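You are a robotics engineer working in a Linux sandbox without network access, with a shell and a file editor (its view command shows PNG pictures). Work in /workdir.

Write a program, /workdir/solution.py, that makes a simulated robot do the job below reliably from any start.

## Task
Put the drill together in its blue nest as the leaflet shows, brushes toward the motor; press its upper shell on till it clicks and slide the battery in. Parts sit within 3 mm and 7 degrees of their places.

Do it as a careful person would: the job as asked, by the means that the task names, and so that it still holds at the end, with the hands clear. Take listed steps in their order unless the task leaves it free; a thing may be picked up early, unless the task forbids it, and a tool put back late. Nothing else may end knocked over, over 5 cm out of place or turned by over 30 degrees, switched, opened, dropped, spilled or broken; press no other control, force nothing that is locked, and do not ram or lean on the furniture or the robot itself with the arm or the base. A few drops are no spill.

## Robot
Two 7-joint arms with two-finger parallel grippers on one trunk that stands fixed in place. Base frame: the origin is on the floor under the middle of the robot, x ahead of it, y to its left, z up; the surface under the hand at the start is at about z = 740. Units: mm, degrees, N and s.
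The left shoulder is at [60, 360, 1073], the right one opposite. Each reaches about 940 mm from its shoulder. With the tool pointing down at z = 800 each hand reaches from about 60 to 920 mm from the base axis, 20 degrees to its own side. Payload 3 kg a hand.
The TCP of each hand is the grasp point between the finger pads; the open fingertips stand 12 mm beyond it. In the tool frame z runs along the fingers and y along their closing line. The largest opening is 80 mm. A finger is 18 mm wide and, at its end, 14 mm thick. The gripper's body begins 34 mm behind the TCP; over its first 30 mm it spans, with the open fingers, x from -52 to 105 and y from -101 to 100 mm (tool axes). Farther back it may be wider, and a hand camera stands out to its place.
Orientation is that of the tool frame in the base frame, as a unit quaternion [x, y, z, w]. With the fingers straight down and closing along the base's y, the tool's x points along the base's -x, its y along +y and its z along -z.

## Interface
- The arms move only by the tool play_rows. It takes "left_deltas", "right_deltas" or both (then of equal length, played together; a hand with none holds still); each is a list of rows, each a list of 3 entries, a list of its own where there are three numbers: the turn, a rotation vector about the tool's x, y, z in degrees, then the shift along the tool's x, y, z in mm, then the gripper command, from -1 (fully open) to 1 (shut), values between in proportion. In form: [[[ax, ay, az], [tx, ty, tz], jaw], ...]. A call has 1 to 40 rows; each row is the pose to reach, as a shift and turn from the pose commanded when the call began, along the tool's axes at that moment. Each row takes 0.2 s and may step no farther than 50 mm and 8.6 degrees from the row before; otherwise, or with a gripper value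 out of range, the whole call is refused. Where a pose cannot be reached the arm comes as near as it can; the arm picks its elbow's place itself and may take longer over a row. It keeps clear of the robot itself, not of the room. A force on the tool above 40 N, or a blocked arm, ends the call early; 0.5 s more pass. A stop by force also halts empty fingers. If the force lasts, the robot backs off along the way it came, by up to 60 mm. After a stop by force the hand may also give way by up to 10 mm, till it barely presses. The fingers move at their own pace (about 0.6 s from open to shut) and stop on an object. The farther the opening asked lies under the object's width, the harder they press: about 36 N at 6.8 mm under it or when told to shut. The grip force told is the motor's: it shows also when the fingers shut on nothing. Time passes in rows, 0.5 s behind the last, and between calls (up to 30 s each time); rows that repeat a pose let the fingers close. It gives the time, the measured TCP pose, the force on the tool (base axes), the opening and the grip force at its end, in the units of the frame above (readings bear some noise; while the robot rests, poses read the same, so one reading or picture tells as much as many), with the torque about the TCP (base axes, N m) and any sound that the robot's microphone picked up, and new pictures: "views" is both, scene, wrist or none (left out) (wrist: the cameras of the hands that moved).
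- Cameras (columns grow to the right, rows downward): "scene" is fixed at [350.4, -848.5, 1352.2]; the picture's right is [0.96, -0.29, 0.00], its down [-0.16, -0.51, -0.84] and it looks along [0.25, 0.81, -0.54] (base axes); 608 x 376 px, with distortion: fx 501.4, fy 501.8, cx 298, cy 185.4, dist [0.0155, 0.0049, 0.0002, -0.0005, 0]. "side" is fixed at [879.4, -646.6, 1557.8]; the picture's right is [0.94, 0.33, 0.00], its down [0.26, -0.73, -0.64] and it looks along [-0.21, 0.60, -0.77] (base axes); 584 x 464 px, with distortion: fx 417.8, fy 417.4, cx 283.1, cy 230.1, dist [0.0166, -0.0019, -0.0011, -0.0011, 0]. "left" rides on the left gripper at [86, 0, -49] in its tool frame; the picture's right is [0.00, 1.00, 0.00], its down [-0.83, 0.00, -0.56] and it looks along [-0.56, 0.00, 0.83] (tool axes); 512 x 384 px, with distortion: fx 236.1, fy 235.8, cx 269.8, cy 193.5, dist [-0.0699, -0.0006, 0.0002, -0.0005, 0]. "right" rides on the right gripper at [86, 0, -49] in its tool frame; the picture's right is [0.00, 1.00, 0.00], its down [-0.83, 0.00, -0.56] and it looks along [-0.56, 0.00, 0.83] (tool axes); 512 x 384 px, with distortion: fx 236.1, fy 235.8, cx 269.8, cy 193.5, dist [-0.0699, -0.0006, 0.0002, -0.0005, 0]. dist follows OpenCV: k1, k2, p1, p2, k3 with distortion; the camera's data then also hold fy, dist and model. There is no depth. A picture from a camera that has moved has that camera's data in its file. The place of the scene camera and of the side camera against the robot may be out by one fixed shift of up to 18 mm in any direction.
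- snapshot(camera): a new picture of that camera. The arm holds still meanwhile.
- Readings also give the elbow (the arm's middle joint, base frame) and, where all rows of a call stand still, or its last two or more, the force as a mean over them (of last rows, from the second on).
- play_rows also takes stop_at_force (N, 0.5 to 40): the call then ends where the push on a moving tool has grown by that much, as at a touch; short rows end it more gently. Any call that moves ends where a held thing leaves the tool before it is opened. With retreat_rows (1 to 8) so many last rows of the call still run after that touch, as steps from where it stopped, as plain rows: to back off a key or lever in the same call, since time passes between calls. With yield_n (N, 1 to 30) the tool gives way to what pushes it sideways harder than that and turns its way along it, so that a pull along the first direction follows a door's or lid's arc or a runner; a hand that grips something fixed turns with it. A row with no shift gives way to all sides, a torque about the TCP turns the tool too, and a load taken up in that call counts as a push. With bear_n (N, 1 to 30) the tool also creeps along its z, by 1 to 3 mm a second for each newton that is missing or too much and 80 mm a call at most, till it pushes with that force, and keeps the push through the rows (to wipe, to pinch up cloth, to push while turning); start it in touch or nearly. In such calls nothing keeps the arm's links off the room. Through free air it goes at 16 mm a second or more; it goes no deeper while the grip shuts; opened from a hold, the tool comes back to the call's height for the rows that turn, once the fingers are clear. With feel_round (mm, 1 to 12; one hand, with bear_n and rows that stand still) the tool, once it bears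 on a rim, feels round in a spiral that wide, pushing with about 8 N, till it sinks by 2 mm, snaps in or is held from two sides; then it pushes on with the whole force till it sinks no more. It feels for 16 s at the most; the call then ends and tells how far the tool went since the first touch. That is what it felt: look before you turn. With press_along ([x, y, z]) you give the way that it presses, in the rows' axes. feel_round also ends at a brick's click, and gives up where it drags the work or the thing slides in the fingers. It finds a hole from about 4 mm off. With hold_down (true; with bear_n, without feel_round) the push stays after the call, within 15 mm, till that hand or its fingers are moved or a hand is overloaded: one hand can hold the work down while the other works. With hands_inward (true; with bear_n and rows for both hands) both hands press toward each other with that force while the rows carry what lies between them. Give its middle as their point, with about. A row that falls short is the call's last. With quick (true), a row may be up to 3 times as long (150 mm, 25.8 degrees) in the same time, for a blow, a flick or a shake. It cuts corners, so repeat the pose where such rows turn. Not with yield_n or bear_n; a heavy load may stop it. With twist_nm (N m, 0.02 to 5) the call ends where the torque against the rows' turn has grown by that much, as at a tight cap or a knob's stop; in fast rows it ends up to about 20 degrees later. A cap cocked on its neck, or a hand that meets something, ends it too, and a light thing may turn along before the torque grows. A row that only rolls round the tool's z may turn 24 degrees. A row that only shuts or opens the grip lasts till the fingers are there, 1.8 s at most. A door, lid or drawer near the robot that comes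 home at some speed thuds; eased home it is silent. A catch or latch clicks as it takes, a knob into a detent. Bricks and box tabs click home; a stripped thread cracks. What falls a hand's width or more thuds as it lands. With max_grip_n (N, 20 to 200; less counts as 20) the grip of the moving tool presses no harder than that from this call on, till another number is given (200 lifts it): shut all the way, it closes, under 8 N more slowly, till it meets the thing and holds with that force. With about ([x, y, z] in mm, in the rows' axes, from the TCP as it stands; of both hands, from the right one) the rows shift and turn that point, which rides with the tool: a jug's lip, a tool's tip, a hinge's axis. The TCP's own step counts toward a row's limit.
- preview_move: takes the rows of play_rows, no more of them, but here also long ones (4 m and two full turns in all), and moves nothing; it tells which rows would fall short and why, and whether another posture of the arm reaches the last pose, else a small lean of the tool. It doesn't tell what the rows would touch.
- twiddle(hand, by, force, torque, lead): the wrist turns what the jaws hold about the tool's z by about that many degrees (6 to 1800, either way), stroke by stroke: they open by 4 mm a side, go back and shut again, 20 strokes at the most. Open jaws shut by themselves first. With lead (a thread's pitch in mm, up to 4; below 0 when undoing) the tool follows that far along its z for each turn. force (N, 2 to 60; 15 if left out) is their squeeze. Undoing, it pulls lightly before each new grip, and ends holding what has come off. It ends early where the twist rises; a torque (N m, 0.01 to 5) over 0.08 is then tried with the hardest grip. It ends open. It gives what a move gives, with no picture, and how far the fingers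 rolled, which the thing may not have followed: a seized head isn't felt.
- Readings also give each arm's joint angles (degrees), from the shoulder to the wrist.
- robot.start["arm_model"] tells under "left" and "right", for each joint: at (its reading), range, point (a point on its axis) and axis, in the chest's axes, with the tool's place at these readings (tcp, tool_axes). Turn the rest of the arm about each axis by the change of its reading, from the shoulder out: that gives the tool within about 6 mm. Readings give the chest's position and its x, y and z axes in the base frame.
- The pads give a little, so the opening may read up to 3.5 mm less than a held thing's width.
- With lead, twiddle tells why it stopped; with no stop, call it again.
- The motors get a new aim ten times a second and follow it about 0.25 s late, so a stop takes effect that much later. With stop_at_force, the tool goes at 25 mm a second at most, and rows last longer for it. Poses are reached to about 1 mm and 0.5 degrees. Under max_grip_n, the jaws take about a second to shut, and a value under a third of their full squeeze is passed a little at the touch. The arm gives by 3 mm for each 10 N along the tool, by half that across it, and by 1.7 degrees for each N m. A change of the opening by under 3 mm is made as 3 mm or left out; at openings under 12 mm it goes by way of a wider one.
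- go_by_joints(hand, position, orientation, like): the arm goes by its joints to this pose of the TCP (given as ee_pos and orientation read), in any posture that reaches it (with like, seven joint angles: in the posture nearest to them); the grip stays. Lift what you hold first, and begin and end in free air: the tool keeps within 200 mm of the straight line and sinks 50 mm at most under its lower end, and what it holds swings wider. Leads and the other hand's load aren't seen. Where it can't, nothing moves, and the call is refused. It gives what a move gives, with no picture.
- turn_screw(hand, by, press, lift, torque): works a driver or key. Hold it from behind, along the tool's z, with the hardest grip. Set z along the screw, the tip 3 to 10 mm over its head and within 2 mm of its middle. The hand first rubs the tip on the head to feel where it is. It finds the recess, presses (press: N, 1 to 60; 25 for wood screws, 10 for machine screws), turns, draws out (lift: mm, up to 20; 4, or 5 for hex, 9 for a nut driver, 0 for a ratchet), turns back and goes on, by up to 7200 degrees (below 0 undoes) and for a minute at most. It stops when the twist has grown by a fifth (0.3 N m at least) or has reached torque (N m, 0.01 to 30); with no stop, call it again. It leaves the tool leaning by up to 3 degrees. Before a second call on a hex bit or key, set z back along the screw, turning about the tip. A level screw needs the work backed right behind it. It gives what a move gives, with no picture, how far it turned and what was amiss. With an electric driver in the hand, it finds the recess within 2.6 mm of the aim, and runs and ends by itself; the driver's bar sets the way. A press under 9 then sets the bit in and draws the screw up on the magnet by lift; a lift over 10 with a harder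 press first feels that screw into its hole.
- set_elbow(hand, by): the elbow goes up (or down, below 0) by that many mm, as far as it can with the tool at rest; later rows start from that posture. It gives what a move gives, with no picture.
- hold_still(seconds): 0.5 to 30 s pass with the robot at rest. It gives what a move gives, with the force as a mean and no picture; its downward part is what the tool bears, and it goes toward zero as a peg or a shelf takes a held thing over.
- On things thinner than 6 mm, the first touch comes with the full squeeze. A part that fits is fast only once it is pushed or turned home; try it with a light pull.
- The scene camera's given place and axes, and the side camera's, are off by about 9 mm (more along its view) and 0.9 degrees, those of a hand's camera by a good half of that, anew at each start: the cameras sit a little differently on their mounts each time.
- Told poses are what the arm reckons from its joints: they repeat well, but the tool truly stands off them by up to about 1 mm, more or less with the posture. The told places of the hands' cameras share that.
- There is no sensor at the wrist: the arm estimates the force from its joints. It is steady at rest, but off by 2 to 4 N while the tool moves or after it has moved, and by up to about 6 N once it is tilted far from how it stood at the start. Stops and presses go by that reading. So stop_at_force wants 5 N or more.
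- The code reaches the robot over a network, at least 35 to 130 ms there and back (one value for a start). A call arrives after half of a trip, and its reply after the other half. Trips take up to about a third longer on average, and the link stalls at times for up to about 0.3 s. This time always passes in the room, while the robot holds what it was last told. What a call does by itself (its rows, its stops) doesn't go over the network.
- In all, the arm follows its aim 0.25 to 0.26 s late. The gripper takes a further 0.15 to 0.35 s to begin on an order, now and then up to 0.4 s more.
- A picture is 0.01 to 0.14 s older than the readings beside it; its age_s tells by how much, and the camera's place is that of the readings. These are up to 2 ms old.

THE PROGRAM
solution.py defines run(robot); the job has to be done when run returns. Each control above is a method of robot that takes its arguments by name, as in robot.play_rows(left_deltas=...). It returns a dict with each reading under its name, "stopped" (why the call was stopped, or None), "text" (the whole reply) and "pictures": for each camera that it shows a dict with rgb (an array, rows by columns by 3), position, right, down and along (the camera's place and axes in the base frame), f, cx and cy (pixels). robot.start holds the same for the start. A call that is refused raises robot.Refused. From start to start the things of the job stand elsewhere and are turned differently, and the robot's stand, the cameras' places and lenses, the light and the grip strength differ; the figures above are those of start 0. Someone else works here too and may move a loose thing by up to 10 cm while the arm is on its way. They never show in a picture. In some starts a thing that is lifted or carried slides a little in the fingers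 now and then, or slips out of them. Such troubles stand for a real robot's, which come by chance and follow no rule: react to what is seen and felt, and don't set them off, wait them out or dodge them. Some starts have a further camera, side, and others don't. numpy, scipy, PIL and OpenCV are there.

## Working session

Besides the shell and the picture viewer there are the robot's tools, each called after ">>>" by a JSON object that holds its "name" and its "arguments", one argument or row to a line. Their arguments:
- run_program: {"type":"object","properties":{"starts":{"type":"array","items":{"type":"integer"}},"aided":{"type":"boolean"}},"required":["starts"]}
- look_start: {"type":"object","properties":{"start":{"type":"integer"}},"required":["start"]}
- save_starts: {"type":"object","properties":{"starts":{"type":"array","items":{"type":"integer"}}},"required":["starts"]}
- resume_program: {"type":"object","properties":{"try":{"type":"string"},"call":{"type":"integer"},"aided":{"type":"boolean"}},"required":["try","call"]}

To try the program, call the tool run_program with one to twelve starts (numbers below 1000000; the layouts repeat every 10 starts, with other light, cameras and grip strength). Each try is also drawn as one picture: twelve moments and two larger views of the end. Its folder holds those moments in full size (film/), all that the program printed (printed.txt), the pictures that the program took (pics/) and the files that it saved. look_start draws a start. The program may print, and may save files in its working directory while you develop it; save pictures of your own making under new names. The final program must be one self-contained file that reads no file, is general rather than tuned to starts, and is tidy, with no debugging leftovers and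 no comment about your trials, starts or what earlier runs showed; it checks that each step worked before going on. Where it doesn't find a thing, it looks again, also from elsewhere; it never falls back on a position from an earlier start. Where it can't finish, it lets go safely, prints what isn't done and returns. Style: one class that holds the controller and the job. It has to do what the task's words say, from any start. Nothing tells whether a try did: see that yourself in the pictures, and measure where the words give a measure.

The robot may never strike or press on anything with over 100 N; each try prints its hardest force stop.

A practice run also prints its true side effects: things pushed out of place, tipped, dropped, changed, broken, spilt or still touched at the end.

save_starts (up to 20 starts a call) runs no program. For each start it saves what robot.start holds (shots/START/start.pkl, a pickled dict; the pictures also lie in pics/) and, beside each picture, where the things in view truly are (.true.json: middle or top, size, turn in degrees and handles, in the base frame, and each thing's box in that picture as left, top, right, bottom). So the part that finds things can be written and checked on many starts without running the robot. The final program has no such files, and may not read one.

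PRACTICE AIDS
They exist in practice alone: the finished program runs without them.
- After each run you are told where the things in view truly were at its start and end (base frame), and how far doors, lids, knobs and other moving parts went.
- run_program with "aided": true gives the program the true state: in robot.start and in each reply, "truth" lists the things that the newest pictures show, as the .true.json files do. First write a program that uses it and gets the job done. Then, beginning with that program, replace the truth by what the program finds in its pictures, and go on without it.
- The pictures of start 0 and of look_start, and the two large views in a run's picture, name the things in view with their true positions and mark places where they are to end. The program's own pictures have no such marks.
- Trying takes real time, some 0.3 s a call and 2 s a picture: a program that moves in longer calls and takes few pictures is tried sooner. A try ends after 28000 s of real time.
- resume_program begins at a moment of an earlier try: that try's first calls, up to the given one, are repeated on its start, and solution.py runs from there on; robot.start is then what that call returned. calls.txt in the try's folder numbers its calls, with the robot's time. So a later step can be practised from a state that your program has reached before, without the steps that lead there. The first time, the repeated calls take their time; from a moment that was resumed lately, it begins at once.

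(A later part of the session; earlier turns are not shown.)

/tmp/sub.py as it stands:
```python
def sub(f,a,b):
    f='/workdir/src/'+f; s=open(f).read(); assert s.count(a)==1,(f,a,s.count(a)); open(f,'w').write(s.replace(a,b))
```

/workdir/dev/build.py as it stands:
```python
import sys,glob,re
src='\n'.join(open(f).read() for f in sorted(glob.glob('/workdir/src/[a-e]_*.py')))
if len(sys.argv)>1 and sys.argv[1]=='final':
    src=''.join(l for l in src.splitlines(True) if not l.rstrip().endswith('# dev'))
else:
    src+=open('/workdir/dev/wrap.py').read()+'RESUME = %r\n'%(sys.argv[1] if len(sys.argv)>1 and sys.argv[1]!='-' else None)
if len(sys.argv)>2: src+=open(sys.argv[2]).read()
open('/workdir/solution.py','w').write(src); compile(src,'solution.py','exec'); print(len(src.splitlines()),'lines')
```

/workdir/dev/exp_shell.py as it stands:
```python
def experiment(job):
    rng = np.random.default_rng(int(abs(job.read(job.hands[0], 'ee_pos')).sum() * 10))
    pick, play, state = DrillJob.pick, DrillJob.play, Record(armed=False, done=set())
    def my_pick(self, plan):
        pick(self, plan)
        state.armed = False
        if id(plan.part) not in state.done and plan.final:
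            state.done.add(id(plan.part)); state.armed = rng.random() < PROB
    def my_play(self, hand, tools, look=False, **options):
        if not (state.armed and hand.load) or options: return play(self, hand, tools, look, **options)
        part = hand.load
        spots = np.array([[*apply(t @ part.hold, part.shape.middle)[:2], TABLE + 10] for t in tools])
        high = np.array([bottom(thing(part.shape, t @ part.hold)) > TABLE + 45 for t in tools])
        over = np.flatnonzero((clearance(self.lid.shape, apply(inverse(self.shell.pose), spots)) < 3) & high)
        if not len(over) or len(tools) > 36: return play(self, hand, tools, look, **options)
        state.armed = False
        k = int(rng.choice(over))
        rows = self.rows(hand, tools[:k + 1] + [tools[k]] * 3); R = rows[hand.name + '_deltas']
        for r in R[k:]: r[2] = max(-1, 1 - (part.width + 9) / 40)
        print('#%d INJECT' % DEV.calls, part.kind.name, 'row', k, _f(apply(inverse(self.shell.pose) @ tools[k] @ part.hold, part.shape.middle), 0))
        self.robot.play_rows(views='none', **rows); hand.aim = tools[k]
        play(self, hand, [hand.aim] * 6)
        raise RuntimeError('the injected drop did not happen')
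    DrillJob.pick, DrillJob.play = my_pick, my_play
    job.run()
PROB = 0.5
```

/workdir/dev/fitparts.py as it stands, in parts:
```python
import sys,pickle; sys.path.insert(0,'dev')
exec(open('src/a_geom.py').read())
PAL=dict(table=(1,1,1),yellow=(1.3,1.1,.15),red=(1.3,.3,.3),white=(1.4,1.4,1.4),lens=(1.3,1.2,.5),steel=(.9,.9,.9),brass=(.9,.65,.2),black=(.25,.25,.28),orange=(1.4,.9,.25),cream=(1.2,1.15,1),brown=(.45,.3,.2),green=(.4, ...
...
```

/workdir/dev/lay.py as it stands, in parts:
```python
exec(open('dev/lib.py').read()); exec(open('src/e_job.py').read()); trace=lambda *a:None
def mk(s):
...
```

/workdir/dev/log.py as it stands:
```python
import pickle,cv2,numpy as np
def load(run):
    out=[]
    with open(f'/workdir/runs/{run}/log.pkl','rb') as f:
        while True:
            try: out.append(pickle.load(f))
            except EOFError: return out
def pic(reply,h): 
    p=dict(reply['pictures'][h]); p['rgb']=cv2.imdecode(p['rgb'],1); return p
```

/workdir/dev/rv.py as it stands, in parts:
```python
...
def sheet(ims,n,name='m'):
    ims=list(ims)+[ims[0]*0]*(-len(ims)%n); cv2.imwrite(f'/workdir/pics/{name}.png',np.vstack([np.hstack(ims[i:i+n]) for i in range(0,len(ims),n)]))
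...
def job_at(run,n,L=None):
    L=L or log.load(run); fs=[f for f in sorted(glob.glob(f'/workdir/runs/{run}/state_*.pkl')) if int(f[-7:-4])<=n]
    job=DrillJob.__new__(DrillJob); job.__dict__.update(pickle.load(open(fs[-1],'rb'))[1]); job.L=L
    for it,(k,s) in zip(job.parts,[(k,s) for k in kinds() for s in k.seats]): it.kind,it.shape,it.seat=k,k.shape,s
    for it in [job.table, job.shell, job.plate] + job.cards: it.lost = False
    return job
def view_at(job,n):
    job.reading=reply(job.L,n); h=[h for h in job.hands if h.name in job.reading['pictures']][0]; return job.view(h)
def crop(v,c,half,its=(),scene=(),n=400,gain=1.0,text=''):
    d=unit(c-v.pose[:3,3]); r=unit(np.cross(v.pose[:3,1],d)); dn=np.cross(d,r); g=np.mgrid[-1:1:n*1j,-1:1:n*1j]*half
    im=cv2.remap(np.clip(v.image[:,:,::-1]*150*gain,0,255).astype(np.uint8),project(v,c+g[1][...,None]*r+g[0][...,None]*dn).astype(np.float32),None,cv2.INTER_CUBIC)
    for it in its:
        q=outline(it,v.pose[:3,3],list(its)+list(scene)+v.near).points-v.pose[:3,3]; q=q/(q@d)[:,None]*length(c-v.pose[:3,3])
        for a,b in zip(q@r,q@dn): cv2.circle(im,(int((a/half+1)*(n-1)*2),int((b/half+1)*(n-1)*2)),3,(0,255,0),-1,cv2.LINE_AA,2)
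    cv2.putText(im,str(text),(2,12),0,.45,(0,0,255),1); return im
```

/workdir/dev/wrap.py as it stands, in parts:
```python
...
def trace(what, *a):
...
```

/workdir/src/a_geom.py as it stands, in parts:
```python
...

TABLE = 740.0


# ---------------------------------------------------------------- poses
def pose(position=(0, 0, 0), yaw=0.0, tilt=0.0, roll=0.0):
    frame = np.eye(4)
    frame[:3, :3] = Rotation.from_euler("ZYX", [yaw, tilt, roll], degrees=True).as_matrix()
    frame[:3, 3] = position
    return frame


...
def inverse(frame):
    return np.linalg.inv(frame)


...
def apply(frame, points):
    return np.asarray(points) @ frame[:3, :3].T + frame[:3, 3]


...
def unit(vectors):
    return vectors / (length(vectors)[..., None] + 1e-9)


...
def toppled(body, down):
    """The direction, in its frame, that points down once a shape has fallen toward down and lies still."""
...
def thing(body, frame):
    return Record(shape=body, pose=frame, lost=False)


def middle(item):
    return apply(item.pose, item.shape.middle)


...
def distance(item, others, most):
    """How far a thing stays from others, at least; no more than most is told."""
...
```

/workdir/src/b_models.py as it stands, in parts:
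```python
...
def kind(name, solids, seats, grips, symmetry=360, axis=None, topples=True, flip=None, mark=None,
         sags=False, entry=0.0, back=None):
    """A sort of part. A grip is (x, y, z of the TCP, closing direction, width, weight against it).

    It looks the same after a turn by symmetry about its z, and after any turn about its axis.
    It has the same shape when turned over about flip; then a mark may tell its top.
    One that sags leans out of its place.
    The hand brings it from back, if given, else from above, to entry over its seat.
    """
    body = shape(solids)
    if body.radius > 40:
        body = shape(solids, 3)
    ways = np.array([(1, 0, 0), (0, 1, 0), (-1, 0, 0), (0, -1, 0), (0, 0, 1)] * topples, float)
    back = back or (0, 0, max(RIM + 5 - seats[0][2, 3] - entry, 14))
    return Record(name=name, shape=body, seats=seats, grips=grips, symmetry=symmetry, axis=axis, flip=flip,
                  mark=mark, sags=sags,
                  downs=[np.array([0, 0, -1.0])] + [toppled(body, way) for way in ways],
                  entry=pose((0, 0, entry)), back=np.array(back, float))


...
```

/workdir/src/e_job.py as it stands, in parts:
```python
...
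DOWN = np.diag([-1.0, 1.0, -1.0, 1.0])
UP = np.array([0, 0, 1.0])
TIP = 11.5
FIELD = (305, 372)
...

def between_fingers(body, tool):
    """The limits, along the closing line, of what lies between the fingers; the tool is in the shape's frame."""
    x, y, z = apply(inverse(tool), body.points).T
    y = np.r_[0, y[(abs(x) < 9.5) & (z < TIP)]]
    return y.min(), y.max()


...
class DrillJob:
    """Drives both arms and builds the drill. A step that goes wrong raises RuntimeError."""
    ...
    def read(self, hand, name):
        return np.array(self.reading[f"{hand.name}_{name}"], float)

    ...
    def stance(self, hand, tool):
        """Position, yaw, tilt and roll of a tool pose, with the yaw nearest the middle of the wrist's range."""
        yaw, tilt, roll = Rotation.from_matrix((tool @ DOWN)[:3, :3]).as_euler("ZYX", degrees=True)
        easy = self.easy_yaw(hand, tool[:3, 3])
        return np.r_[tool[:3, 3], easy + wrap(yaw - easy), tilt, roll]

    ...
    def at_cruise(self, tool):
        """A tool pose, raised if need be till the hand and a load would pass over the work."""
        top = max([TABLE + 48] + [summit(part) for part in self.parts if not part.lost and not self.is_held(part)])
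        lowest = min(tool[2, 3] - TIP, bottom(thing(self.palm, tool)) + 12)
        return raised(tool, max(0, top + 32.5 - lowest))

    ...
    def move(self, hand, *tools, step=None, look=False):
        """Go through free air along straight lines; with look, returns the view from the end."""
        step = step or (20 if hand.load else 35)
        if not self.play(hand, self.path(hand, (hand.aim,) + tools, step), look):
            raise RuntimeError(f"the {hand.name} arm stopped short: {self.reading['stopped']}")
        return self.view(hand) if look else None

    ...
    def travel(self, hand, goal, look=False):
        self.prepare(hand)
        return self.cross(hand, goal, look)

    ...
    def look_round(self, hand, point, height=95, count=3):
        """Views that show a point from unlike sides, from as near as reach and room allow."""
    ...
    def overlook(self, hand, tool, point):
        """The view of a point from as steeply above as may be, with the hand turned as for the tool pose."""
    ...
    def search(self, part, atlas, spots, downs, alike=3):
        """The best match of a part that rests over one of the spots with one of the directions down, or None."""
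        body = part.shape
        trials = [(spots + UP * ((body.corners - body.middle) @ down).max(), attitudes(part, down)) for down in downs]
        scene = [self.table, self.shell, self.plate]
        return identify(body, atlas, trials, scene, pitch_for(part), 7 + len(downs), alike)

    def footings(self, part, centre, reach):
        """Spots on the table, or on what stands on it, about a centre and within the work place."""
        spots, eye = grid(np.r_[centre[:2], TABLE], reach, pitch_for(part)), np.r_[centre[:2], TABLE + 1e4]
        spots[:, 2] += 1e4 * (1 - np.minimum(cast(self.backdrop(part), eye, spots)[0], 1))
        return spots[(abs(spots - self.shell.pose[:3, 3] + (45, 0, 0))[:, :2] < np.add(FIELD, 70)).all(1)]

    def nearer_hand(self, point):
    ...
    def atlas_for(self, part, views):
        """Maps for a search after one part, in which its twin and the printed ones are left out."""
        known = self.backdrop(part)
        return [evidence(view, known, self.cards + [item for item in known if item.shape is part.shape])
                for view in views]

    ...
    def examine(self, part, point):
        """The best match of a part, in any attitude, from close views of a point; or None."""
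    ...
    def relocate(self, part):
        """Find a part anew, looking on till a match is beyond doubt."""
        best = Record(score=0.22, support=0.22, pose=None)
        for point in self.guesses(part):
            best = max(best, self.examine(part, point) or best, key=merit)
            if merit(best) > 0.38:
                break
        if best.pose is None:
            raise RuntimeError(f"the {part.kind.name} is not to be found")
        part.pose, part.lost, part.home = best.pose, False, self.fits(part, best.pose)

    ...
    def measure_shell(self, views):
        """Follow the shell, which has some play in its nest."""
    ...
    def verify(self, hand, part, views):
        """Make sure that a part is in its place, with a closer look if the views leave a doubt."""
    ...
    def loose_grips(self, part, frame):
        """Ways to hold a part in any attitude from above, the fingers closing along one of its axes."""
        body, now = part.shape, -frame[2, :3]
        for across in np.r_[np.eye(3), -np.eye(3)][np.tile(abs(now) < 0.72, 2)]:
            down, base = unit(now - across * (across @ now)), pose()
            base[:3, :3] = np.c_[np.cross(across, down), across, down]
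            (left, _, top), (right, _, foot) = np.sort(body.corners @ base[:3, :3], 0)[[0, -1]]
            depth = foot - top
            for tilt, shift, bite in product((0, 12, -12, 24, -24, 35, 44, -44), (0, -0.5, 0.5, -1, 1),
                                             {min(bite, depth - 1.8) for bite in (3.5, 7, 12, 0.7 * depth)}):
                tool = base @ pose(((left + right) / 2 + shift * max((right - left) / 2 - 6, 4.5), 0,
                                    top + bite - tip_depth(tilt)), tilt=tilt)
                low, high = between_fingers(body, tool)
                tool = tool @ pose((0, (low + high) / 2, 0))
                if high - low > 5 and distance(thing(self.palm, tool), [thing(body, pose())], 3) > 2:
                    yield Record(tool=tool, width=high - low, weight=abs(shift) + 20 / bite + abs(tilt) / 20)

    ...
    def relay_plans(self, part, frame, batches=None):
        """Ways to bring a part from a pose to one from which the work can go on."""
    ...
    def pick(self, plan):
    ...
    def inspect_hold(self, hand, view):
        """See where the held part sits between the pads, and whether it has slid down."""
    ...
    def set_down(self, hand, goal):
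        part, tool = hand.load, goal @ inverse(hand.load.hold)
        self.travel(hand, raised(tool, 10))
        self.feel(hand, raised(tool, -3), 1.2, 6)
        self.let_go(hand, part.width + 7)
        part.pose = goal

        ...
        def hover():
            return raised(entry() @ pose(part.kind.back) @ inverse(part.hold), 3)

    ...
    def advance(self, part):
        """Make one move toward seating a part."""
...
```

```bash
cd /workdir && cat > dev/t39.py <<'E'
exec(open('/workdir/dev/rv.py').read()); trace=lambda *a:None
ims=[]
for run,n,c,h in (('040_start80',502,(644,-101,764),45),('040_start82',728,(693,-62,780),60),('040_start83',99,(702,-91,758),45),('040_start85',None,(699,-93,758),45)):
    L=log.load(run)
    if n is None: n=int([l for l in open(f'runs/{run}/trace.txt') if 'EXAMINED dust' in l][0].split()[0][1:])
    job=job_at(run,n,L); has=[e[0] for e in L if e[3]['pictures'] and e[1]=='play_rows' and e[0]<=n][-3:]
    for k in has: ims.append(crop(view_at(job,k),np.array(c,float),h,n=330,gain=1.4,text='%s %d'%(run,k)))
sheet(ims,3)
E
export OMP_NUM_THREADS=1 OPENBLAS_NUM_THREADS=1; python3 dev/t39.py; grep -E "EXAMINED|INJECT" runs/040_start85/trace.txt | head -4 | cut -c1-170;  grep -E "EXAMINED|INJECT|Setback|PLAN" runs/040_start80/trace.txt | tail -32 | cut -c1-150 | head -24
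```

```text
#50 INJECT brush holder row 21 [41 -14 78]
#58 EXAMINED brush holder [680 -138 775] up [-0.23 -0.91 0.33] yaw 57 score 0.82 truth [([701.0, 98.0, 752.0], -178.0, 0), ([680.0, -137.0, 775.0], 58.0, 70)] cpu 164
#77 EXAMINED brush holder [648 -312 776] up [0.00 -0.00 1.00] yaw 157 score 0.52 truth [([701.0, 98.0, 752.0], -178.0, 0), ([648.0, -312.0, 776.0], 155.0, 0)] cpu 186
#103 INJECT brush holder row 2 [41 14 79]
#530 PLAN capacitor right cost 20 at [649 -103 788 -30 35 -1] w 6 19 upper shell to [708 -288 792 -30 -34 -0] cpu 516 t 1622
Setback: the fingers did not close on the capacitor.
#543 EXAMINED capacitor [645 -101 765] up [0.94 0.00 0.33] yaw 150 score 0.65 truth [([645.0, -101.0, 765.0], -117.0, 71)] cpu 529
#544 PLAN capacitor right cost 22 at [653 -107 784 150 0 0] w 11 24 battery to [383 -121 819 150 71 -0] cpu 532 t 1682
Setback: the fingers did not close on the capacitor.
#556 EXAMINED capacitor [644 -101 765] up [0.94 0.01 0.35] yaw 148 score 0.65 truth [([645.0, -101.0, 765.0], -118.0, 71)] cpu 546
#557 PLAN capacitor right cost 21 at [653 -106 786 -31 12 -0] w 10 23 battery to [399 -144 820 104 -57 0] cpu 548 t 1738
Setback: the fingers did not close on the capacitor.
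#569 EXAMINED capacitor [644 -101 765] up [0.95 0.01 0.32] yaw 147 score 0.65 truth [([644.0, -101.0, 764.0], -119.0, 72)] cpu 561
#570 PLAN capacitor right cost 21 at [648 -104 786 -32 24 -1] w 9 22 battery to [413 -124 815 193 -48 0] cpu 565 t 1793
Setback: the fingers did not close on the capacitor.
#582 EXAMINED capacitor [644 -101 765] up [0.94 -0.00 0.34] yaw 148 score 0.64 truth [([645.0, -101.0, 764.0], -117.0, 72)] cpu 577
#583 PLAN capacitor right cost 17 at [640 -98 783 148 -24 -0] w 9 22  to [444 10 756 148 46 0] cpu 580 t 1848
Setback: the capacitor is not where it was.
#589 EXAMINED capacitor [644 -101 765] up [0.94 0.00 0.33] yaw 147 score 0.64 truth [([645.0, -101.0, 764.0], -117.0, 72)] cpu 592
#590 PLAN capacitor right cost 18 at [640 -98 783 -33 24 -0] w 9 22 battery to [413 -124 804 192 -47 0] cpu 595 t 1886
Setback: the fingers did not close on the capacitor.
#602 EXAMINED capacitor [644 -101 766] up [0.93 -0.00 0.36] yaw 147 score 0.65 truth [([645.0, -101.0, 764.0], -118.0, 72)] cpu 608
#603 PLAN capacitor right cost 17 at [640 -98 784 -33 35 0] w 6 19 upper shell to [708 -287 781 -33 -34 -0] cpu 610 t 1941
Setback: the fingers did not close on the capacitor.
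#616 EXAMINED capacitor [644 -100 765] up [0.94 0.01 0.34] yaw 142 score 0.67 truth [([645.0, -100.0, 764.0], -126.0, 72)] cpu 625
#617 PLAN capacitor right cost 21 at [653 -106 786 143 -12 0] w 10 23  to [447 10 772 143 58 0] cpu 628 t 2002
Setback: the fingers did not close on the capacitor.
#626 EXAMINED capacitor [644 -99 765] up [0.94 -0.01 0.33] yaw 144 score 0.61 truth [([644.0, -99.0, 764.0], -130.0, 73)] cpu 645
```

View /workdir/pics/m.png

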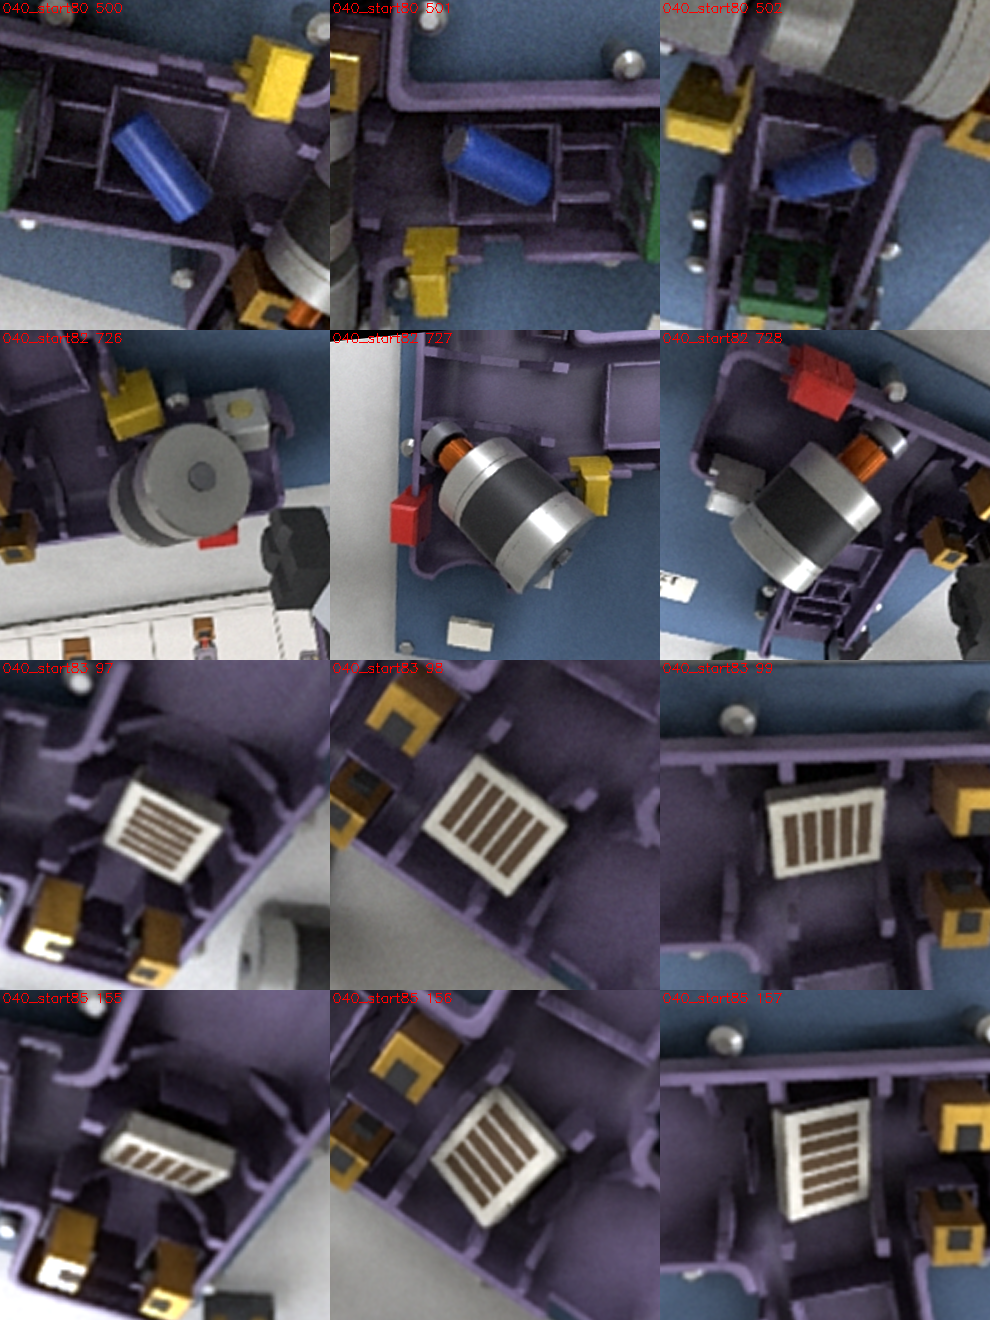

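```bash
cd /workdir && python3 - <<'E'
exec(open('/tmp/sub.py').read())
# grips must hold
sub('e_job.py','''def between_fingers(body, tool):
    """The limits, along the closing line, of what lies between the fingers; the tool is in the shape's frame."""
    x, y, z = apply(inverse(tool), body.points).T
    y = np.r_[0, y[(abs(x) < 9.5) & (z < TIP)]]''','''def between_fingers(body, tool, depth=TIP):
    """The limits, along the closing line, of what lies between the fingers; the tool is in the shape's frame."""
    x, y, z = apply(inverse(tool), body.points).T
    y = np.r_[0, y[(abs(x) < 9.5) & (z < depth)]]''')
sub('e_job.py','''                if high - low > 5 and distance(thing(self.palm, tool), [thing(body, pose())], 3) > 2:''','''                firm = np.ptp(between_fingers(body, tool, TIP - 2)) > max(5, high - low - 1.5)
                if firm and distance(thing(self.palm, tool), [thing(body, pose())], 3) > 2:''')
# leaning attitudes of the parts that don't topple
sub('b_models.py','''    ways = np.array([(1, 0, 0), (0, 1, 0), (-1, 0, 0), (0, -1, 0), (0, 0, 1)] * topples, float)
''','''    ways = np.array([(1, 0, 0), (0, 1, 0), (-1, 0, 0), (0, -1, 0), (0, 0, 1)], float)
    others = [toppled(body, way) for way in ways] if topples else [unit(way - 2 * UP) for way in ways[:4]]
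''')
sub('b_models.py','''                  mark=mark, sags=sags,
                  downs=[np.array([0, 0, -1.0])] + [toppled(body, way) for way in ways],
                  entry=pose((0, 0, entry)), back=np.array(back, float))''','''                  mark=mark, sags=sags, downs=[-UP] + others, entry=pose((0, 0, entry)), back=np.array(back, float))''')
sub('b_models.py','''    One that sags leans out of its place.
''','''    One that doesn't topple in a fall may still come to lean. One that sags leans out of its place.
''')
sub('e_job.py','UP = np.array([0, 0, 1.0])\n','')
sub('a_geom.py','TABLE = 740.0\n','TABLE = 740.0\nUP = np.array([0, 0, 1.0])\n')
# stay within the work place
sub('e_job.py','''        return spots[(abs(spots - self.shell.pose[:3, 3] + (45, 0, 0))[:, :2] < np.add(FIELD, 70)).all(1)]
''','''        return spots[self.in_work_place(spots)]

    def in_work_place(self, points):
        return (abs(points - self.shell.pose[:3, 3] + (45, 0, 0))[..., :2] < np.add(FIELD, (70, 30))).all(-1)
''')
sub('e_job.py','''            best = max(best, self.examine(part, point) or best, key=merit)
''','''            found = self.examine(part, point)
            if found and self.in_work_place(middle(found)):
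                best = max(best, found, key=merit)
''')
E
grep -n "def seat" -A32 src/e_job.py; grep -n "def advance" -A34 src/e_job.py
```

```text
759:    def seat(self, plan):
760-        """Bring the held part to its place, trying a little aside where it catches, and let go of it."""
761-        part, hand = plan.part, plan.hand
762-
763-        def entry():
764-            return self.shell.pose @ part.seat @ part.kind.entry
765-
766-        def hover():
767-            return raised(entry() @ pose(part.kind.back) @ inverse(part.hold), 3)
768-
769-        views = [self.overlook(hand, hover(), entry()[:3, 3])]
770-        self.inspect_hold(hand, views[0])
771-        self.measure_shell(views)
772-        self.move(hand, self.at_cruise(hover()))
773-        for sidestep in SIDESTEPS:
774-            views.append(self.move(hand, hover(), step=20, look=True))
775-            self.inspect_hold(hand, views[-1])
776-            self.measure_shell(views)
777-            if self.push_in(hand, entry() @ pose(1.1 * np.insert(sidestep, abs(part.kind.back).argmax(), 0))):
778-                break
779-            views = []
780-        else:
781-            raise RuntimeError(f"the {part.kind.name} does not go in")
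782-        if part is self.lid:
783-            self.feel(hand, raised(hand.aim, -16), 0.8, 28)
784-        views = [self.let_go(hand, plan.release, entry()[:3, :3] @ unit(part.kind.back))]
785-        self.verify(hand, part, views + [self.overlook(hand, hand.aim, middle(part))])
786-
787-    def press_lid(self):
788-        """Press on the upper shell with shut fingers till its catch is heard."""
789-        hand = self.hands[0]
790-        for point in ((10, -35), (0, 0), (19, -85)):
791-            if not self.latched:
818:    def advance(self, part):
819-        """Make one move toward seating a part."""
820-        if part.lost:
821-            self.relocate(part)
822-        if part.home:
823-            return
824-        for base in (self.lid, self.battery):
825-            if base.lost and not is_upright(part.pose):
826-                self.relocate(base)
827-        plan = self.choose_plan(part)
828-        trace("plan", plan, self)  # dev
829-        hand, plain = plan.hand, is_upright(plan.start)
830-        if plan.base:
831-            self.recognise(plan.base, self.look_round(hand, middle(plan.base), 130, 2))
832-        if plan.final and (part is self.lid or part is self.battery):
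833-            views = self.look_round(hand, middle(self.shell), 115)
834-            self.measure_shell(views)
835-            for inner in self.parts[:-2] if part is self.lid else []:
836-                self.verify(hand, inner, views)
837-        try:
838-            self.pick(plan)
839-            if plan.final:
840-                self.seat(plan)
841-            else:
842-                self.set_down(hand, plan.goal)
843-                plan.part.lost = not plain
844-        except (RuntimeError, self.robot.Refused):
845-            plan.part.failed.append((hand.name, plan.start @ plan.reach))
846-            if hand.load:
847-                self.put_back(hand, plan.start @ plan.reach @ hand.load.hold if not plan.final else plan.start)
848-            raise
849-
850-    def put_back(self, hand, frame):
851-        """Set the held part down where it came from or, failing that, gently on what is beneath it."""
852-        try:
```

```bash
cd /workdir && python3 - <<'E'
exec(open('/tmp/sub.py').read())
sub('e_job.py','''    def seat(self, plan):
        """Bring the held part to its place, trying a little aside where it catches, and let go of it."""''','''    def inspect_site(self, plan):
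        """Views of a part's place, taken with the empty hand; what the upper shell is to cover is checked."""
        if plan.part is self.lid or plan.part is self.battery:
            views = self.look_round(plan.hand, middle(self.shell), 115)
        else:
            views = [self.overlook(plan.hand, plan.goal @ plan.grip.tool, plan.goal[:3, 3])]
        self.measure_shell(views)
        for inner in self.parts[:-2] if plan.part is self.lid else []:
            self.verify(plan.hand, inner, views)
        return views

    def seat(self, plan, views):
        """Bring the held part to its place, trying a little aside where it catches, and let go of it."""''')
sub('e_job.py','''        views = [self.overlook(hand, hover(), entry()[:3, 3])]
        self.inspect_hold(hand, views[0])
        self.measure_shell(views)
        self.move(hand, self.at_cruise(hover()))
''','''        views.append(self.travel(hand, self.at_cruise(hover()), look=True))
        self.inspect_hold(hand, views[-1])
''')
sub('e_job.py','''        if plan.final and (part is self.lid or part is self.battery):
            views = self.look_round(hand, middle(self.shell), 115)
            self.measure_shell(views)
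            for inner in self.parts[:-2] if part is self.lid else []:
                self.verify(hand, inner, views)
        try:
            self.pick(plan)
            if plan.final:
                self.seat(plan)
            else:
                self.set_down(hand, plan.goal)
''','''        try:
            if plan.final:
                views = self.inspect_site(plan)
                self.pick(plan)
                self.seat(plan, views)
            else:
                self.pick(plan)
                self.set_down(hand, plan.goal)
''')
E
grep -n "def at_cruise" -A6 src/e_job.py
cat > dev/t40.py <<'E'
# plans for the trapped parts
exec(open('/workdir/dev/rv.py').read()); trace=lambda *a:None
for run,n,i in (('040_start80',502,11),('040_start83',99,2),('040_start85',157,2)):
    L=log.load(run); job=job_at(run,n,L); job.in_reach=lambda p:True; p=job.parts[i]
    has=[e[0] for e in L if e[3]['pictures'] and e[1]=='play_rows' and e[0]<=n][-3:]
    V=[view_at(job,k) for k in has]; job.look_round=lambda *a,**k:V
    c={'040_start80':(644,-101,764),'040_start83':(702,-91,758),'040_start85':(699,-93,758)}[run]
    f=job.examine(p,np.array(c,float)); p.pose=f.pose; p.lost=False
    print(run,apply(inverse(job.shell.pose),middle(f)),(inverse(job.shell.pose)@f.pose)[:3,:3].T.round(2).tolist(),f.score)
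    pickle.dump(f.pose,open('/tmp/pose_%s.pkl'%run,'wb'))
    t=time.time()
    for plan in islice(job.relay_plans(p,p.pose),4):
        print('  ',plan.hand.name,job.stance(plan.hand,plan.start@plan.reach).round(),job.stance(plan.hand,plan.goal@plan.grip.tool).round(),plan.goal[2,:3],'%.1f %.1f'%(plan.grip.width,plan.gap),plan.base and plan.base.kind.name,'%.0fs'%(time.time()-t),flush=True)
    print('  %.0fs'%(time.time()-t))
E
export OMP_NUM_THREADS=1 OPENBLAS_NUM_THREADS=1; python3 dev/t40.py
```

```text
147:    def at_cruise(self, tool):
148-        """A tool pose, raised if need be till the hand and a load would pass over the work."""
149-        top = max([TABLE + 48] + [summit(part) for part in self.parts if not part.lost and not self.is_held(part)])
150-        lowest = min(tool[2, 3] - TIP, bottom(thing(self.palm, tool)) + 12)
151-        return raised(tool, max(0, top + 32.5 - lowest))
152-
153-    def path(self, hand, tools, step, turn=7.5):
040_start80 [ 18.3  -55.73  25.27] [[-0.14, -0.28, 0.95], [0.88, -0.47, -0.0], [0.45, 0.84, 0.31]] 0.5987504268643291
   right [ 652. -106.  783.  -47.   23.   -8.] [472.  -9. 760. -22.  42.  10.] [ 0.99 -0.13 -0.  ] 12.9 30.8 None 52s
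   right [ 652. -106.  783.  -47.   23.   -8.] [475.   2. 760.  23.  42.  10.] [ 0.99 -0.13 -0.  ] 12.9 30.8 None 54s
   right [ 652. -106.  783.  -47.   23.   -8.] [469.  12. 760.  68.  42.  10.] [ 0.99 -0.13 -0.  ] 12.9 30.8 None 55s
   right [ 652. -106.  783.  133.  -23.    8.] [ 408. -136.  808.  158.  -42.  -10.] [ 0.99 -0.13 -0.  ] 12.9 30.8 battery 56s
  56s
040_start83 [ 7.23  2.91 18.59] [[0.16, -0.24, 0.96], [0.99, 0.06, -0.15], [-0.02, 0.97, 0.24]] 0.7987687466965872
  46s
040_start85 [ 8.16  0.24 18.11] [[0.46, -0.01, 0.89], [0.01, 1.0, 0.0], [-0.89, 0.01, 0.46]] 0.8263922371465983
  31s
```

```bash
cd /workdir && cat > dev/t41.py <<'E'
exec(open('/workdir/dev/rv.py').read()); trace=lambda *a:None
run='040_start82'; L=log.load(run); job=job_at(run,728,L); p=job.parts[7]; print(p.kind.name)
has=[e[0] for e in L if e[3]['pictures'] and e[1]=='play_rows' and 722<e[0]<=745]; print(has)
V=[view_at(job,k) for k in has]
job.look_round=lambda *a,**k:V[:3]; t=time.time()
p.pose=job.shell.pose@pose((-47,-26,0))
f=job.examine(p,middle(p)); print(middle(f),f.score,f.support,time.time()-t)
atlas=job.atlas_for(p,V[3:7]); t=time.time(); f=job.search(p,atlas,job.footings(p,middle(p),160),p.kind.downs); print(middle(f),f.score,time.time()-t)
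f=job.examine(p,middle(f)); print(middle(f),f.pose[2,:3],f.score,f.support,time.time()-t)
E
export OMP_NUM_THREADS=1 OPENBLAS_NUM_THREADS=1; python3 dev/t41.py
```

```text
motor
[726, 727, 728, 730, 732, 734, 736, 738, 740, 742, 744]
[689.81 -55.66 774.88] 0.16724237121502913 0.2509400016678734 12.728881120681763
[703.22 -67.17 772.22] 0.21029373052030542 6.896097183227539
[692.99 -62.39 780.73] [-0.48 -0.    0.88] 0.5281927531806893 0.6781455403316393 15.208656787872314
```

```bash
cd /workdir && python3 - <<'E'
s=open('dev/exp_shell.py').read()
s=s.replace('''    job.run()
PROB = 0.5''','''    advance = DrillJob.advance
    def my_advance(self, part):
        if part.tries > 8: part.tries = 99; raise RuntimeError('given up')
        advance(self, part)
    DrillJob.advance = my_advance
    job.run()
PROB = 0.55''')
open('dev/exp_shell.py','w').write(s)
E
cat > dev/inj.sh <<'E'
#!/bin/bash
# one line for each injected drop
for r in /workdir/runs/$1*; do echo "== $(basename $r)"; python3 - $r/trace.txt <<'P'
import sys,re
cur=None
def out():
    if cur: print(cur['l'],'->',cur['t'],'| plans',cur['p'],'exam',cur['e'],'|',' / '.join(cur['s'])[:200])
for l in open(sys.argv[1]):
    if 'INJECT' in l: out(); cur=dict(l=re.sub(r' row \d+','',l.strip().replace('INJECT ','')),n=l.split()[2],t='',p=0,e=0,s=[])
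    elif cur and cur['n'] in l and 'EXAMINED' in l: cur['e']+=1; cur['t']=cur['t'] or l[l.index('truth')+6:l.index('cpu')].replace('.0','')
    elif cur and 'PLAN' in l and cur['n'] in l: cur['p']+=1
    elif cur and l.startswith('Setback') and not('slipped' in l and not cur['e']): cur['s'].append(l[9:].strip()[:38])
out()
P
done
E
chmod +x dev/inj.sh; python3 dev/build.py - dev/exp_shell.py
```

```text
1978 lines
```

>>> {"name": "run_program", "arguments": {
  "starts": [86,87,88,89,93,95],
  "aided": true
}}

```text
start 86: the program ran to its end; ended at 364 s after 80 calls; force stops 0; side effects: none; picture: runs/041_start86/film.png
truly, at the start (base frame, mm): gear unit with chuck middle [768.0, 188.0, 760.0], turned -89.0 degrees; drill motor middle [594.0, 199.0, 758.0], turned 61.0 degrees; brass brush holder middle [752.0, -161.0, 752.0], turned 18.0 degrees; brass brush holder middle [922.0, 159.0, 752.0], turned -159.0 degrees; dust filter middle [667.0, 192.0, 753.0], turned -162.0 degrees; red speed slide middle [458.0, -82.0, 751.0], turned 169.0 degrees; white work light middle [419.0, -42.0, 751.0], turned 56.0 degrees; yellow reversing lever middle [770.0, -88.0, 751.0], turned -140.0 degrees; belt clip middle [535.0, 177.0, 751.0], turned 96.0 degrees; trigger switch middle [413.0, 136.0, 756.0], turned -144.0 degrees; blue capacitor middle [554.0, -221.0, 755.0], turned -149.0 degrees; green control board middle [655.0, 75.0, 756.0], turned 82.0 degrees; grey terminal block middle [641.0, -223.0, 755.0], turned -105.0 degrees; drill battery middle [418.0, -159.0, 764.0], turned 117.0 degrees; upper drill shell middle [595.0, -366.0, 752.0], turned 70.0 degrees; lower drill shell middle [637.0, -84.0, 758.0], turned -90.0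 degrees
truly, at the end (base frame, mm): gear unit with chuck middle [768.0, 188.0, 760.0], turned -89.0 degrees; drill motor middle [594.0, 199.0, 758.0], turned 61.0 degrees; brass brush holder middle [752.0, -161.0, 752.0], turned 18.0 degrees; brass brush holder middle [906.0, 147.0, 746.0], turned 61.0 degrees; dust filter middle [667.0, 192.0, 753.0], turned -162.0 degrees; red speed slide middle [458.0, -82.0, 751.0], turned 169.0 degrees; white work light middle [419.0, -42.0, 751.0], turned 56.0 degrees; yellow reversing lever middle [770.0, -88.0, 751.0], turned -140.0 degrees; belt clip middle [535.0, 177.0, 751.0], turned 96.0 degrees; trigger switch middle [413.0, 136.0, 756.0], turned -144.0 degrees; blue capacitor middle [554.0, -221.0, 755.0], turned -149.0 degrees; green control board middle [655.0, 75.0, 756.0], turned 82.0 degrees; grey terminal block middle [641.0, -223.0, 755.0], turned -105.0 degrees; drill battery middle [418.0, -159.0, 764.0], turned 117.0 degrees; upper drill shell middle [595.0, -366.0, 752.0], turned 70.0 degrees
Setback: there is no way to take the brush holder.
Setback: there is no way to take the brush holder.
Setback: there is no way to take the brush holder.
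Setback: there is no way to take the brush holder.
Setback: there is no way to take the brush holder.
Setback: there is no way to take the brush holder.
Setback: given up.
Not done: the brush holder is not in its place; the brush holder is not in its place; the dust filter is not in its place; the reversing lever is not in its place; the work light is not in its place; the speed slide is not in its place; the belt clip is not in its place; the motor is not in its place; the gear unit is not in its place; the terminal block is not in its place; the control board is not in its place; the capacitor is not in its place; the trigger switch is not in its place; the upper shell is not in its place; the battery is not in its place.
cpu 180 real 506 robot 364 calls 80

start 87: the program ran to its end; ended at 725 s after 173 calls; force stops 0; side effects: none; picture: runs/041_start87/film.png
truly, at the start (base frame, mm): gear unit with chuck middle [765.0, 269.0, 760.0], turned -80.0 degrees; drill motor middle [799.0, 61.0, 758.0], turned -114.0 degrees; brass brush holder middle [571.0, 312.0, 752.0], turned 81.0 degrees; brass brush holder middle [416.0, 51.0, 752.0], turned 46.0 degrees; dust filter middle [482.0, 196.0, 753.0], turned 17.0 degrees; red speed slide middle [481.0, 87.0, 751.0], turned 60.0 degrees; white work light middle [434.0, 139.0, 751.0], turned 141.0 degrees; yellow reversing lever middle [527.0, 248.0, 751.0], turned 1.0 degrees; belt clip middle [696.0, 353.0, 751.0], turned -119.0 degrees; trigger switch middle [689.0, 254.0, 756.0], turned 165.0 degrees; blue capacitor middle [830.0, 252.0, 755.0], turned 41.0 degrees; green control board middle [434.0, -118.0, 756.0], turned 140.0 degrees; grey terminal block middle [721.0, -125.0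, 755.0], turned -3.0 degrees; drill battery middle [555.0, -244.0, 764.0], turned 169.0 degrees; upper drill shell middle [712.0, -265.0, 752.0], turned 21.0 degrees; lower drill shell middle [637.0, 16.0, 758.0], turned -90.0 degrees
truly, at the end (base frame, mm): gear unit with chuck middle [765.0, 269.0, 760.0], turned -80.0 degrees; drill motor middle [799.0, 61.0, 758.0], turned -114.0 degrees; brass brush holder middle [701.0, 2.0, 757.0], turned -90.0 degrees; brass brush holder middle [685.0, -25.0, 770.0], turned -90.0 degrees; dust filter middle [482.0, 196.0, 753.0], turned 17.0 degrees; red speed slide middle [481.0, 87.0, 751.0], turned 60.0 degrees; white work light middle [434.0, 139.0, 751.0], turned 141.0 degrees; yellow reversing lever middle [527.0, 248.0, 751.0], turned 1.0 degrees; belt clip middle [696.0, 353.0, 751.0], turned -119.0 degrees; trigger switch middle [608.0, 213.0, 756.0], turned 158.0 degrees; blue capacitor middle [830.0, 252.0, 755.0], turned 41.0 degrees; green control board middle [434.0, -118.0, 756.0], turned 140.0 degrees; grey terminal block middle [721.0, -125.0, 755.0], turned -3.0 degrees; drill battery middle [555.0, -244.0, 764.0], turned 169.0 degrees; upper drill shell middle [712.0, -265.0, 752.0], turned 21.0 degrees
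Setback: the fingers met something on the way to the brush holder.
Setback: the fingers met something on the way to the brush holder.
Setback: the fingers met something on the way to the brush holder.
Setback: the fingers met something on the way to the brush holder.
Setback: the fingers met something on the way to the brush holder.
Setback: the fingers met something on the way to the brush holder.
Setback: given up.
Not done: the brush holder is not in its place; the dust filter is not in its place; the reversing lever is not in its place; the work light is not in its place; the speed slide is not in its place; the belt clip is not in its place; the motor is not in its place; the gear unit is not in its place; the terminal block is not in its place; the control board is not in its place; the capacitor is not in its place; the trigger switch is not in its place; the upper shell is not in its place; the battery is not in its place.
cpu 426 real 989 robot 725 calls 173

start 88: the program ran to its end; ended at 2348 s after 777 calls; force stops 0; side effects: none; picture: runs/041_start88/film.png
truly, at the start (base frame, mm): gear unit with chuck middle [817.0, 234.0, 760.0], turned -37.0 degrees; drill motor middle [759.0, 78.0, 758.0], turned 7.0 degrees; brass brush holder middle [766.0, -215.0, 752.0], turned -62.0 degrees; brass brush holder middle [605.0, 201.0, 752.0], turned -16.0 degrees; dust filter middle [659.0, 121.0, 753.0], turned 164.0 degrees; red speed slide middle [483.0, 87.0, 751.0], turned -174.0 degrees; white work light middle [788.0, 135.0, 751.0], turned -143.0 degrees; yellow reversing lever middle [417.0, 257.0, 751.0], turned 3.0 degrees; belt clip middle [470.0, 206.0, 751.0], turned -32.0 degrees; trigger switch middle [391.0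, 82.0, 756.0], turned 33.0 degrees; blue capacitor middle [787.0, -23.0, 755.0], turned 55.0 degrees; green control board middle [699.0, -178.0, 756.0], turned 170.0 degrees; grey terminal block middle [718.0, -362.0, 755.0], turned 45.0 degrees; drill battery middle [437.0, -207.0, 764.0], turned 26.0 degrees; upper drill shell middle [588.0, -319.0, 752.0], turned 11.0 degrees; lower drill shell middle [637.0, -84.0, 758.0], turned -90.0 degrees
truly, at the end (base frame, mm): gear unit with chuck middle [700.0, -7.0, 770.0], turned -89.0 degrees; drill motor middle [700.0, -106.0, 770.0], turned -90.0 degrees; brass brush holder middle [686.0, -125.0, 770.0], turned -89.0 degrees; dust filter middle [700.0, -147.0, 770.0], turned 90.0 degrees; red speed slide middle [727.0, -43.0, 770.0], turned -90.0 degrees; white work light middle [672.0, -33.0, 770.0], turned 91.0 degrees; yellow reversing lever middle [658.0, -68.0, 769.0], turned 10.0 degrees; belt clip middle [581.0, -135.0, 770.0], turned -170.0 degrees; trigger switch middle [640.0, -87.0, 770.0], turned -80.0 degrees; blue capacitor middle [619.0, -103.0, 769.0], turned -108.0 degrees; green control board middle [604.0, -105.0, 770.0], turned 100.0 degrees; grey terminal block middle [592.0, -107.0, 769.0], turned 100.0 degrees; drill battery middle [550.0, -114.0, 770.0], turned -80.0 degrees; upper drill shell middle [638.0, -84.0, 782.0], turned -90.0 degrees
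Setback: the speed slide stands otherwise than it seemed.
Setback: the speed slide slipped out of the fingers.
Setback: the belt clip slipped out of the fingers.
Setback: the fingers did not close on the belt clip.
Setback: the belt clip is not where it was.
Setback: the terminal block slipped out of the fingers.
Setback: the trigger switch slipped out of the fingers.
The drill is together.
cpu 716 real 1867 robot 2348 calls 777

start 89: the program ran to its end; ended at 468 s after 134 calls; force stops 1, the hardest at 40 N; side effects: none; picture: runs/041_start89/film.png
truly, at the start (base frame, mm): gear unit with chuck middle [774.0, 172.0, 760.0], turned 85.0 degrees; drill motor middle [792.0, -4.0, 758.0], turned -92.0 degrees; brass brush holder middle [504.0, 129.0, 752.0], turned 70.0 degrees; brass brush holder middle [662.0, 237.0, 752.0], turned 33.0 degrees; dust filter middle [475.0, 175.0, 753.0], turned -52.0 degrees; red speed slide middle [759.0, 58.0, 751.0], turned -72.0 degrees; white work light middle [575.0, 171.0, 751.0], turned 147.0 degrees; yellow reversing lever middle [478.0, 254.0, 751.0], turned 107.0 degrees; belt clip middle [677.0, 143.0, 751.0], turned -143.0 degrees; trigger switch middle [419.0, 38.0, 756.0], turned -50.0 degrees; blue capacitor middle [660.0, -249.0, 755.0], turned -67.0 degrees; green control board middle [720.0, -247.0, 756.0], turned 160.0 degrees; grey terminal block middle [751.0, -23.0, 755.0], turned -80.0 degrees; drill battery middle [502.0, -312.0, 764.0], turned -35.0 degrees; upper drill shell middle [694.0, -393.0, 752.0], turned 104.0 degrees; lower drill shell middle [637.0, -84.0, 758.0], turned -90.0 degrees
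truly, at the end (base frame, mm): gear unit with chuck middle [774.0, 172.0, 760.0], turned 85.0 degrees; drill motor middle [792.0, -4.0, 758.0], turned -92.0 degrees; brass brush holder middle [504.0, 129.0, 752.0], turned 70.0 degrees; brass brush holder middle [701.0, -94.0, 756.0], turned -93.0 degrees; dust filter middle [475.0, 175.0, 753.0], turned -52.0 degrees; red speed slide middle [759.0, 58.0, 751.0], turned -72.0 degrees; white work light middle [575.0, 171.0, 751.0], turned 147.0 degrees; yellow reversing lever middle [478.0, 254.0, 751.0], turned 107.0 degrees; belt clip middle [677.0, 143.0, 751.0], turned -143.0 degrees; trigger switch middle [419.0, 38.0, 756.0], turned -50.0 degrees; blue capacitor middle [660.0, -249.0, 755.0], turned -67.0 degrees; green control board middle [720.0, -247.0, 756.0], turned 160.0 degrees; grey terminal block middle [439.0, -60.0, 755.0], turned -81.0 degrees; drill battery middle [502.0, -312.0, 764.0], turned -35.0 degrees; upper drill shell middle [694.0, -393.0, 752.0], turned 104.0 degrees
Setback: the fingers met something on the way to the brush holder.
Setback: the fingers met something on the way to the brush holder.
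Setback: the fingers met something on the way to the brush holder.
Setback: the fingers did not close on the brush holder.
Setback: there is no way to take the brush holder.
Setback: there is no way to take the brush holder.
Setback: given up.
Not done: the brush holder is not in its place; the brush holder is not in its place; the dust filter is not in its place; the reversing lever is not in its place; the work light is not in its place; the speed slide is not in its place; the belt clip is not in its place; the motor is not in its place; the gear unit is not in its place; the terminal block is not in its place; the control board is not in its place; the capacitor is not in its place; the trigger switch is not in its place; the upper shell is not in its place; the battery is not in its place.
cpu 279 real 717 robot 468 calls 134

start 93: the program ran to its end; ended at 1161 s after 438 calls; force stops 0; side effects: none; picture: runs/041_start93/film.png
truly, at the start (base frame, mm): gear unit with chuck middle [793.0, 241.0, 760.0], turned -132.0 degrees; drill motor middle [785.0, -132.0, 758.0], turned 15.0 degrees; brass brush holder middle [480.0, 196.0, 752.0], turned 159.0 degrees; brass brush holder middle [652.0, 131.0, 752.0], turned 172.0 degrees; dust filter middle [438.0, 167.0, 753.0], turned -87.0 degrees; red speed slide middle [545.0, 139.0, 751.0], turned 122.0 degrees; white work light middle [771.0, 48.0, 751.0], turned 94.0 degrees; yellow reversing lever middle [695.0, 78.0, 751.0], turned 140.0 degrees; belt clip middle [544.0, 214.0, 751.0], turned 51.0 degrees; trigger switch middle [480.0, -241.0, 756.0], turned 100.0 degrees; blue capacitor middle [589.0, 151.0, 755.0], turned 108.0 degrees; green control board middle [582.0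, -313.0, 756.0], turned -62.0 degrees; grey terminal block middle [804.0, 56.0, 755.0], turned 131.0 degrees; drill battery middle [480.0, 38.0, 764.0], turned -100.0 degrees; upper drill shell middle [739.0, -327.0, 752.0], turned -8.0 degrees; lower drill shell middle [637.0, -84.0, 758.0], turned -90.0 degrees
truly, at the end (base frame, mm): gear unit with chuck middle [700.0, -7.0, 770.0], turned -90.0 degrees; brass brush holder middle [686.0, -125.0, 770.0], turned -90.0 degrees; brass brush holder middle [719.0, -122.0, 776.0], turned 92.0 degrees; dust filter middle [700.0, -145.0, 770.0], turned -90.0 degrees; red speed slide middle [728.0, -42.0, 770.0], turned -90.0 degrees; white work light middle [672.0, -32.0, 770.0], turned 90.0 degrees; yellow reversing lever middle [658.0, -67.0, 769.0], turned 10.0 degrees; belt clip middle [581.0, -135.0, 770.0], turned -172.0 degrees; trigger switch middle [640.0, -85.0, 770.0], turned -80.0 degrees; blue capacitor middle [619.0, -102.0, 769.0], turned 42.0 degrees; green control board middle [604.0, -105.0, 770.0], turned -80.0 degrees; grey terminal block middle [592.0, -107.0, 769.0], turned 100.0 degrees; drill battery middle [480.0, 38.0, 764.0], turned -100.0 degrees; upper drill shell middle [638.0, -81.0, 786.0], turned -91.0 degrees
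Setback: the dust filter slipped out of the fingers.
Setback: the work light slipped out of the fingers.
Setback: the belt clip slipped out of the fingers.
Setback: the motor slipped out of the fingers.
Setback: the terminal block slipped out of the fingers.
Setback: the upper shell does not click.
Setback: the upper shell does not click.
Not done: the battery is not in its place; the upper shell has not clicked.
cpu 213 real 955 robot 1161 calls 438

start 95: the program ran to its end; ended at 2375 s after 831 calls; force stops 0; side effects: none; picture: runs/041_start95/film.png
truly, at the start (base frame, mm): gear unit with chuck middle [720.0, 275.0, 760.0], turned -168.0 degrees; drill motor middle [760.0, 34.0, 758.0], turned -89.0 degrees; brass brush holder middle [707.0, 179.0, 752.0], turned -102.0 degrees; brass brush holder middle [701.0, 98.0, 752.0], turned -178.0 degrees; dust filter middle [571.0, 213.0, 753.0], turned -161.0 degrees; red speed slide middle [544.0, -202.0, 751.0], turned 93.0 degrees; white work light middle [898.0, 254.0, 751.0], turned 55.0 degrees; yellow reversing lever middle [399.0, 13.0, 751.0], turned 134.0 degrees; belt clip middle [655.0, 147.0, 751.0], turned 70.0 degrees; trigger switch middle [577.0, 84.0, 756.0], turned 96.0 degrees; blue capacitor middle [801.0, -68.0, 755.0], turned 169.0 degrees; green control board middle [784.0, 144.0, 756.0], turned -60.0 degrees; grey terminal block middle [757.0, -164.0, 755.0], turned -157.0 degrees; drill battery middle [390.0, -173.0, 764.0], turned 147.0 degrees; upper drill shell middle [633.0, -373.0, 752.0], turned 0.0 degrees; lower drill shell middle [637.0, -84.0, 758.0], turned -90.0 degrees
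truly, at the end (base frame, mm): gear unit with chuck middle [700.0, -8.0, 770.0], turned -89.0 degrees; drill motor middle [700.0, -106.0, 770.0], turned -90.0 degrees; brass brush holder middle [686.0, -125.0, 770.0], turned -90.0 degrees; brass brush holder middle [714.0, -125.0, 770.0], turned 90.0 degrees; dust filter middle [700.0, -147.0, 770.0], turned -90.0 degrees; red speed slide middle [728.0, -44.0, 770.0], turned -90.0 degrees; white work light middle [672.0, -34.0, 770.0], turned 89.0 degrees; yellow reversing lever middle [659.0, -68.0, 770.0], turned 10.0 degrees; belt clip middle [581.0, -135.0, 770.0], turned -170.0 degrees; trigger switch middle [640.0, -86.0, 770.0], turned -80.0 degrees; blue capacitor middle [619.0, -102.0, 769.0], turned 134.0 degrees; green control board middle [604.0, -105.0, 770.0], turned 100.0 degrees; grey terminal block middle [592.0, -107.0, 769.0], turned -81.0 degrees; drill battery middle [549.0, -114.0, 770.0], turned -80.0 degrees; upper drill shell middle [638.0, -84.0, 782.0], turned -90.0 degrees
Setback: the work light slipped out of the fingers.
Setback: the speed slide slipped out of the fingers.
Setback: the terminal block slipped out of the fingers.
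Setback: the control board slipped out of the fingers.
Setback: the capacitor is not where it was.
Setback: the capacitor slipped out of the fingers.
Setback: the upper shell does not go in.
The drill is together.
cpu 654 real 1831 robot 2375 calls 831
```

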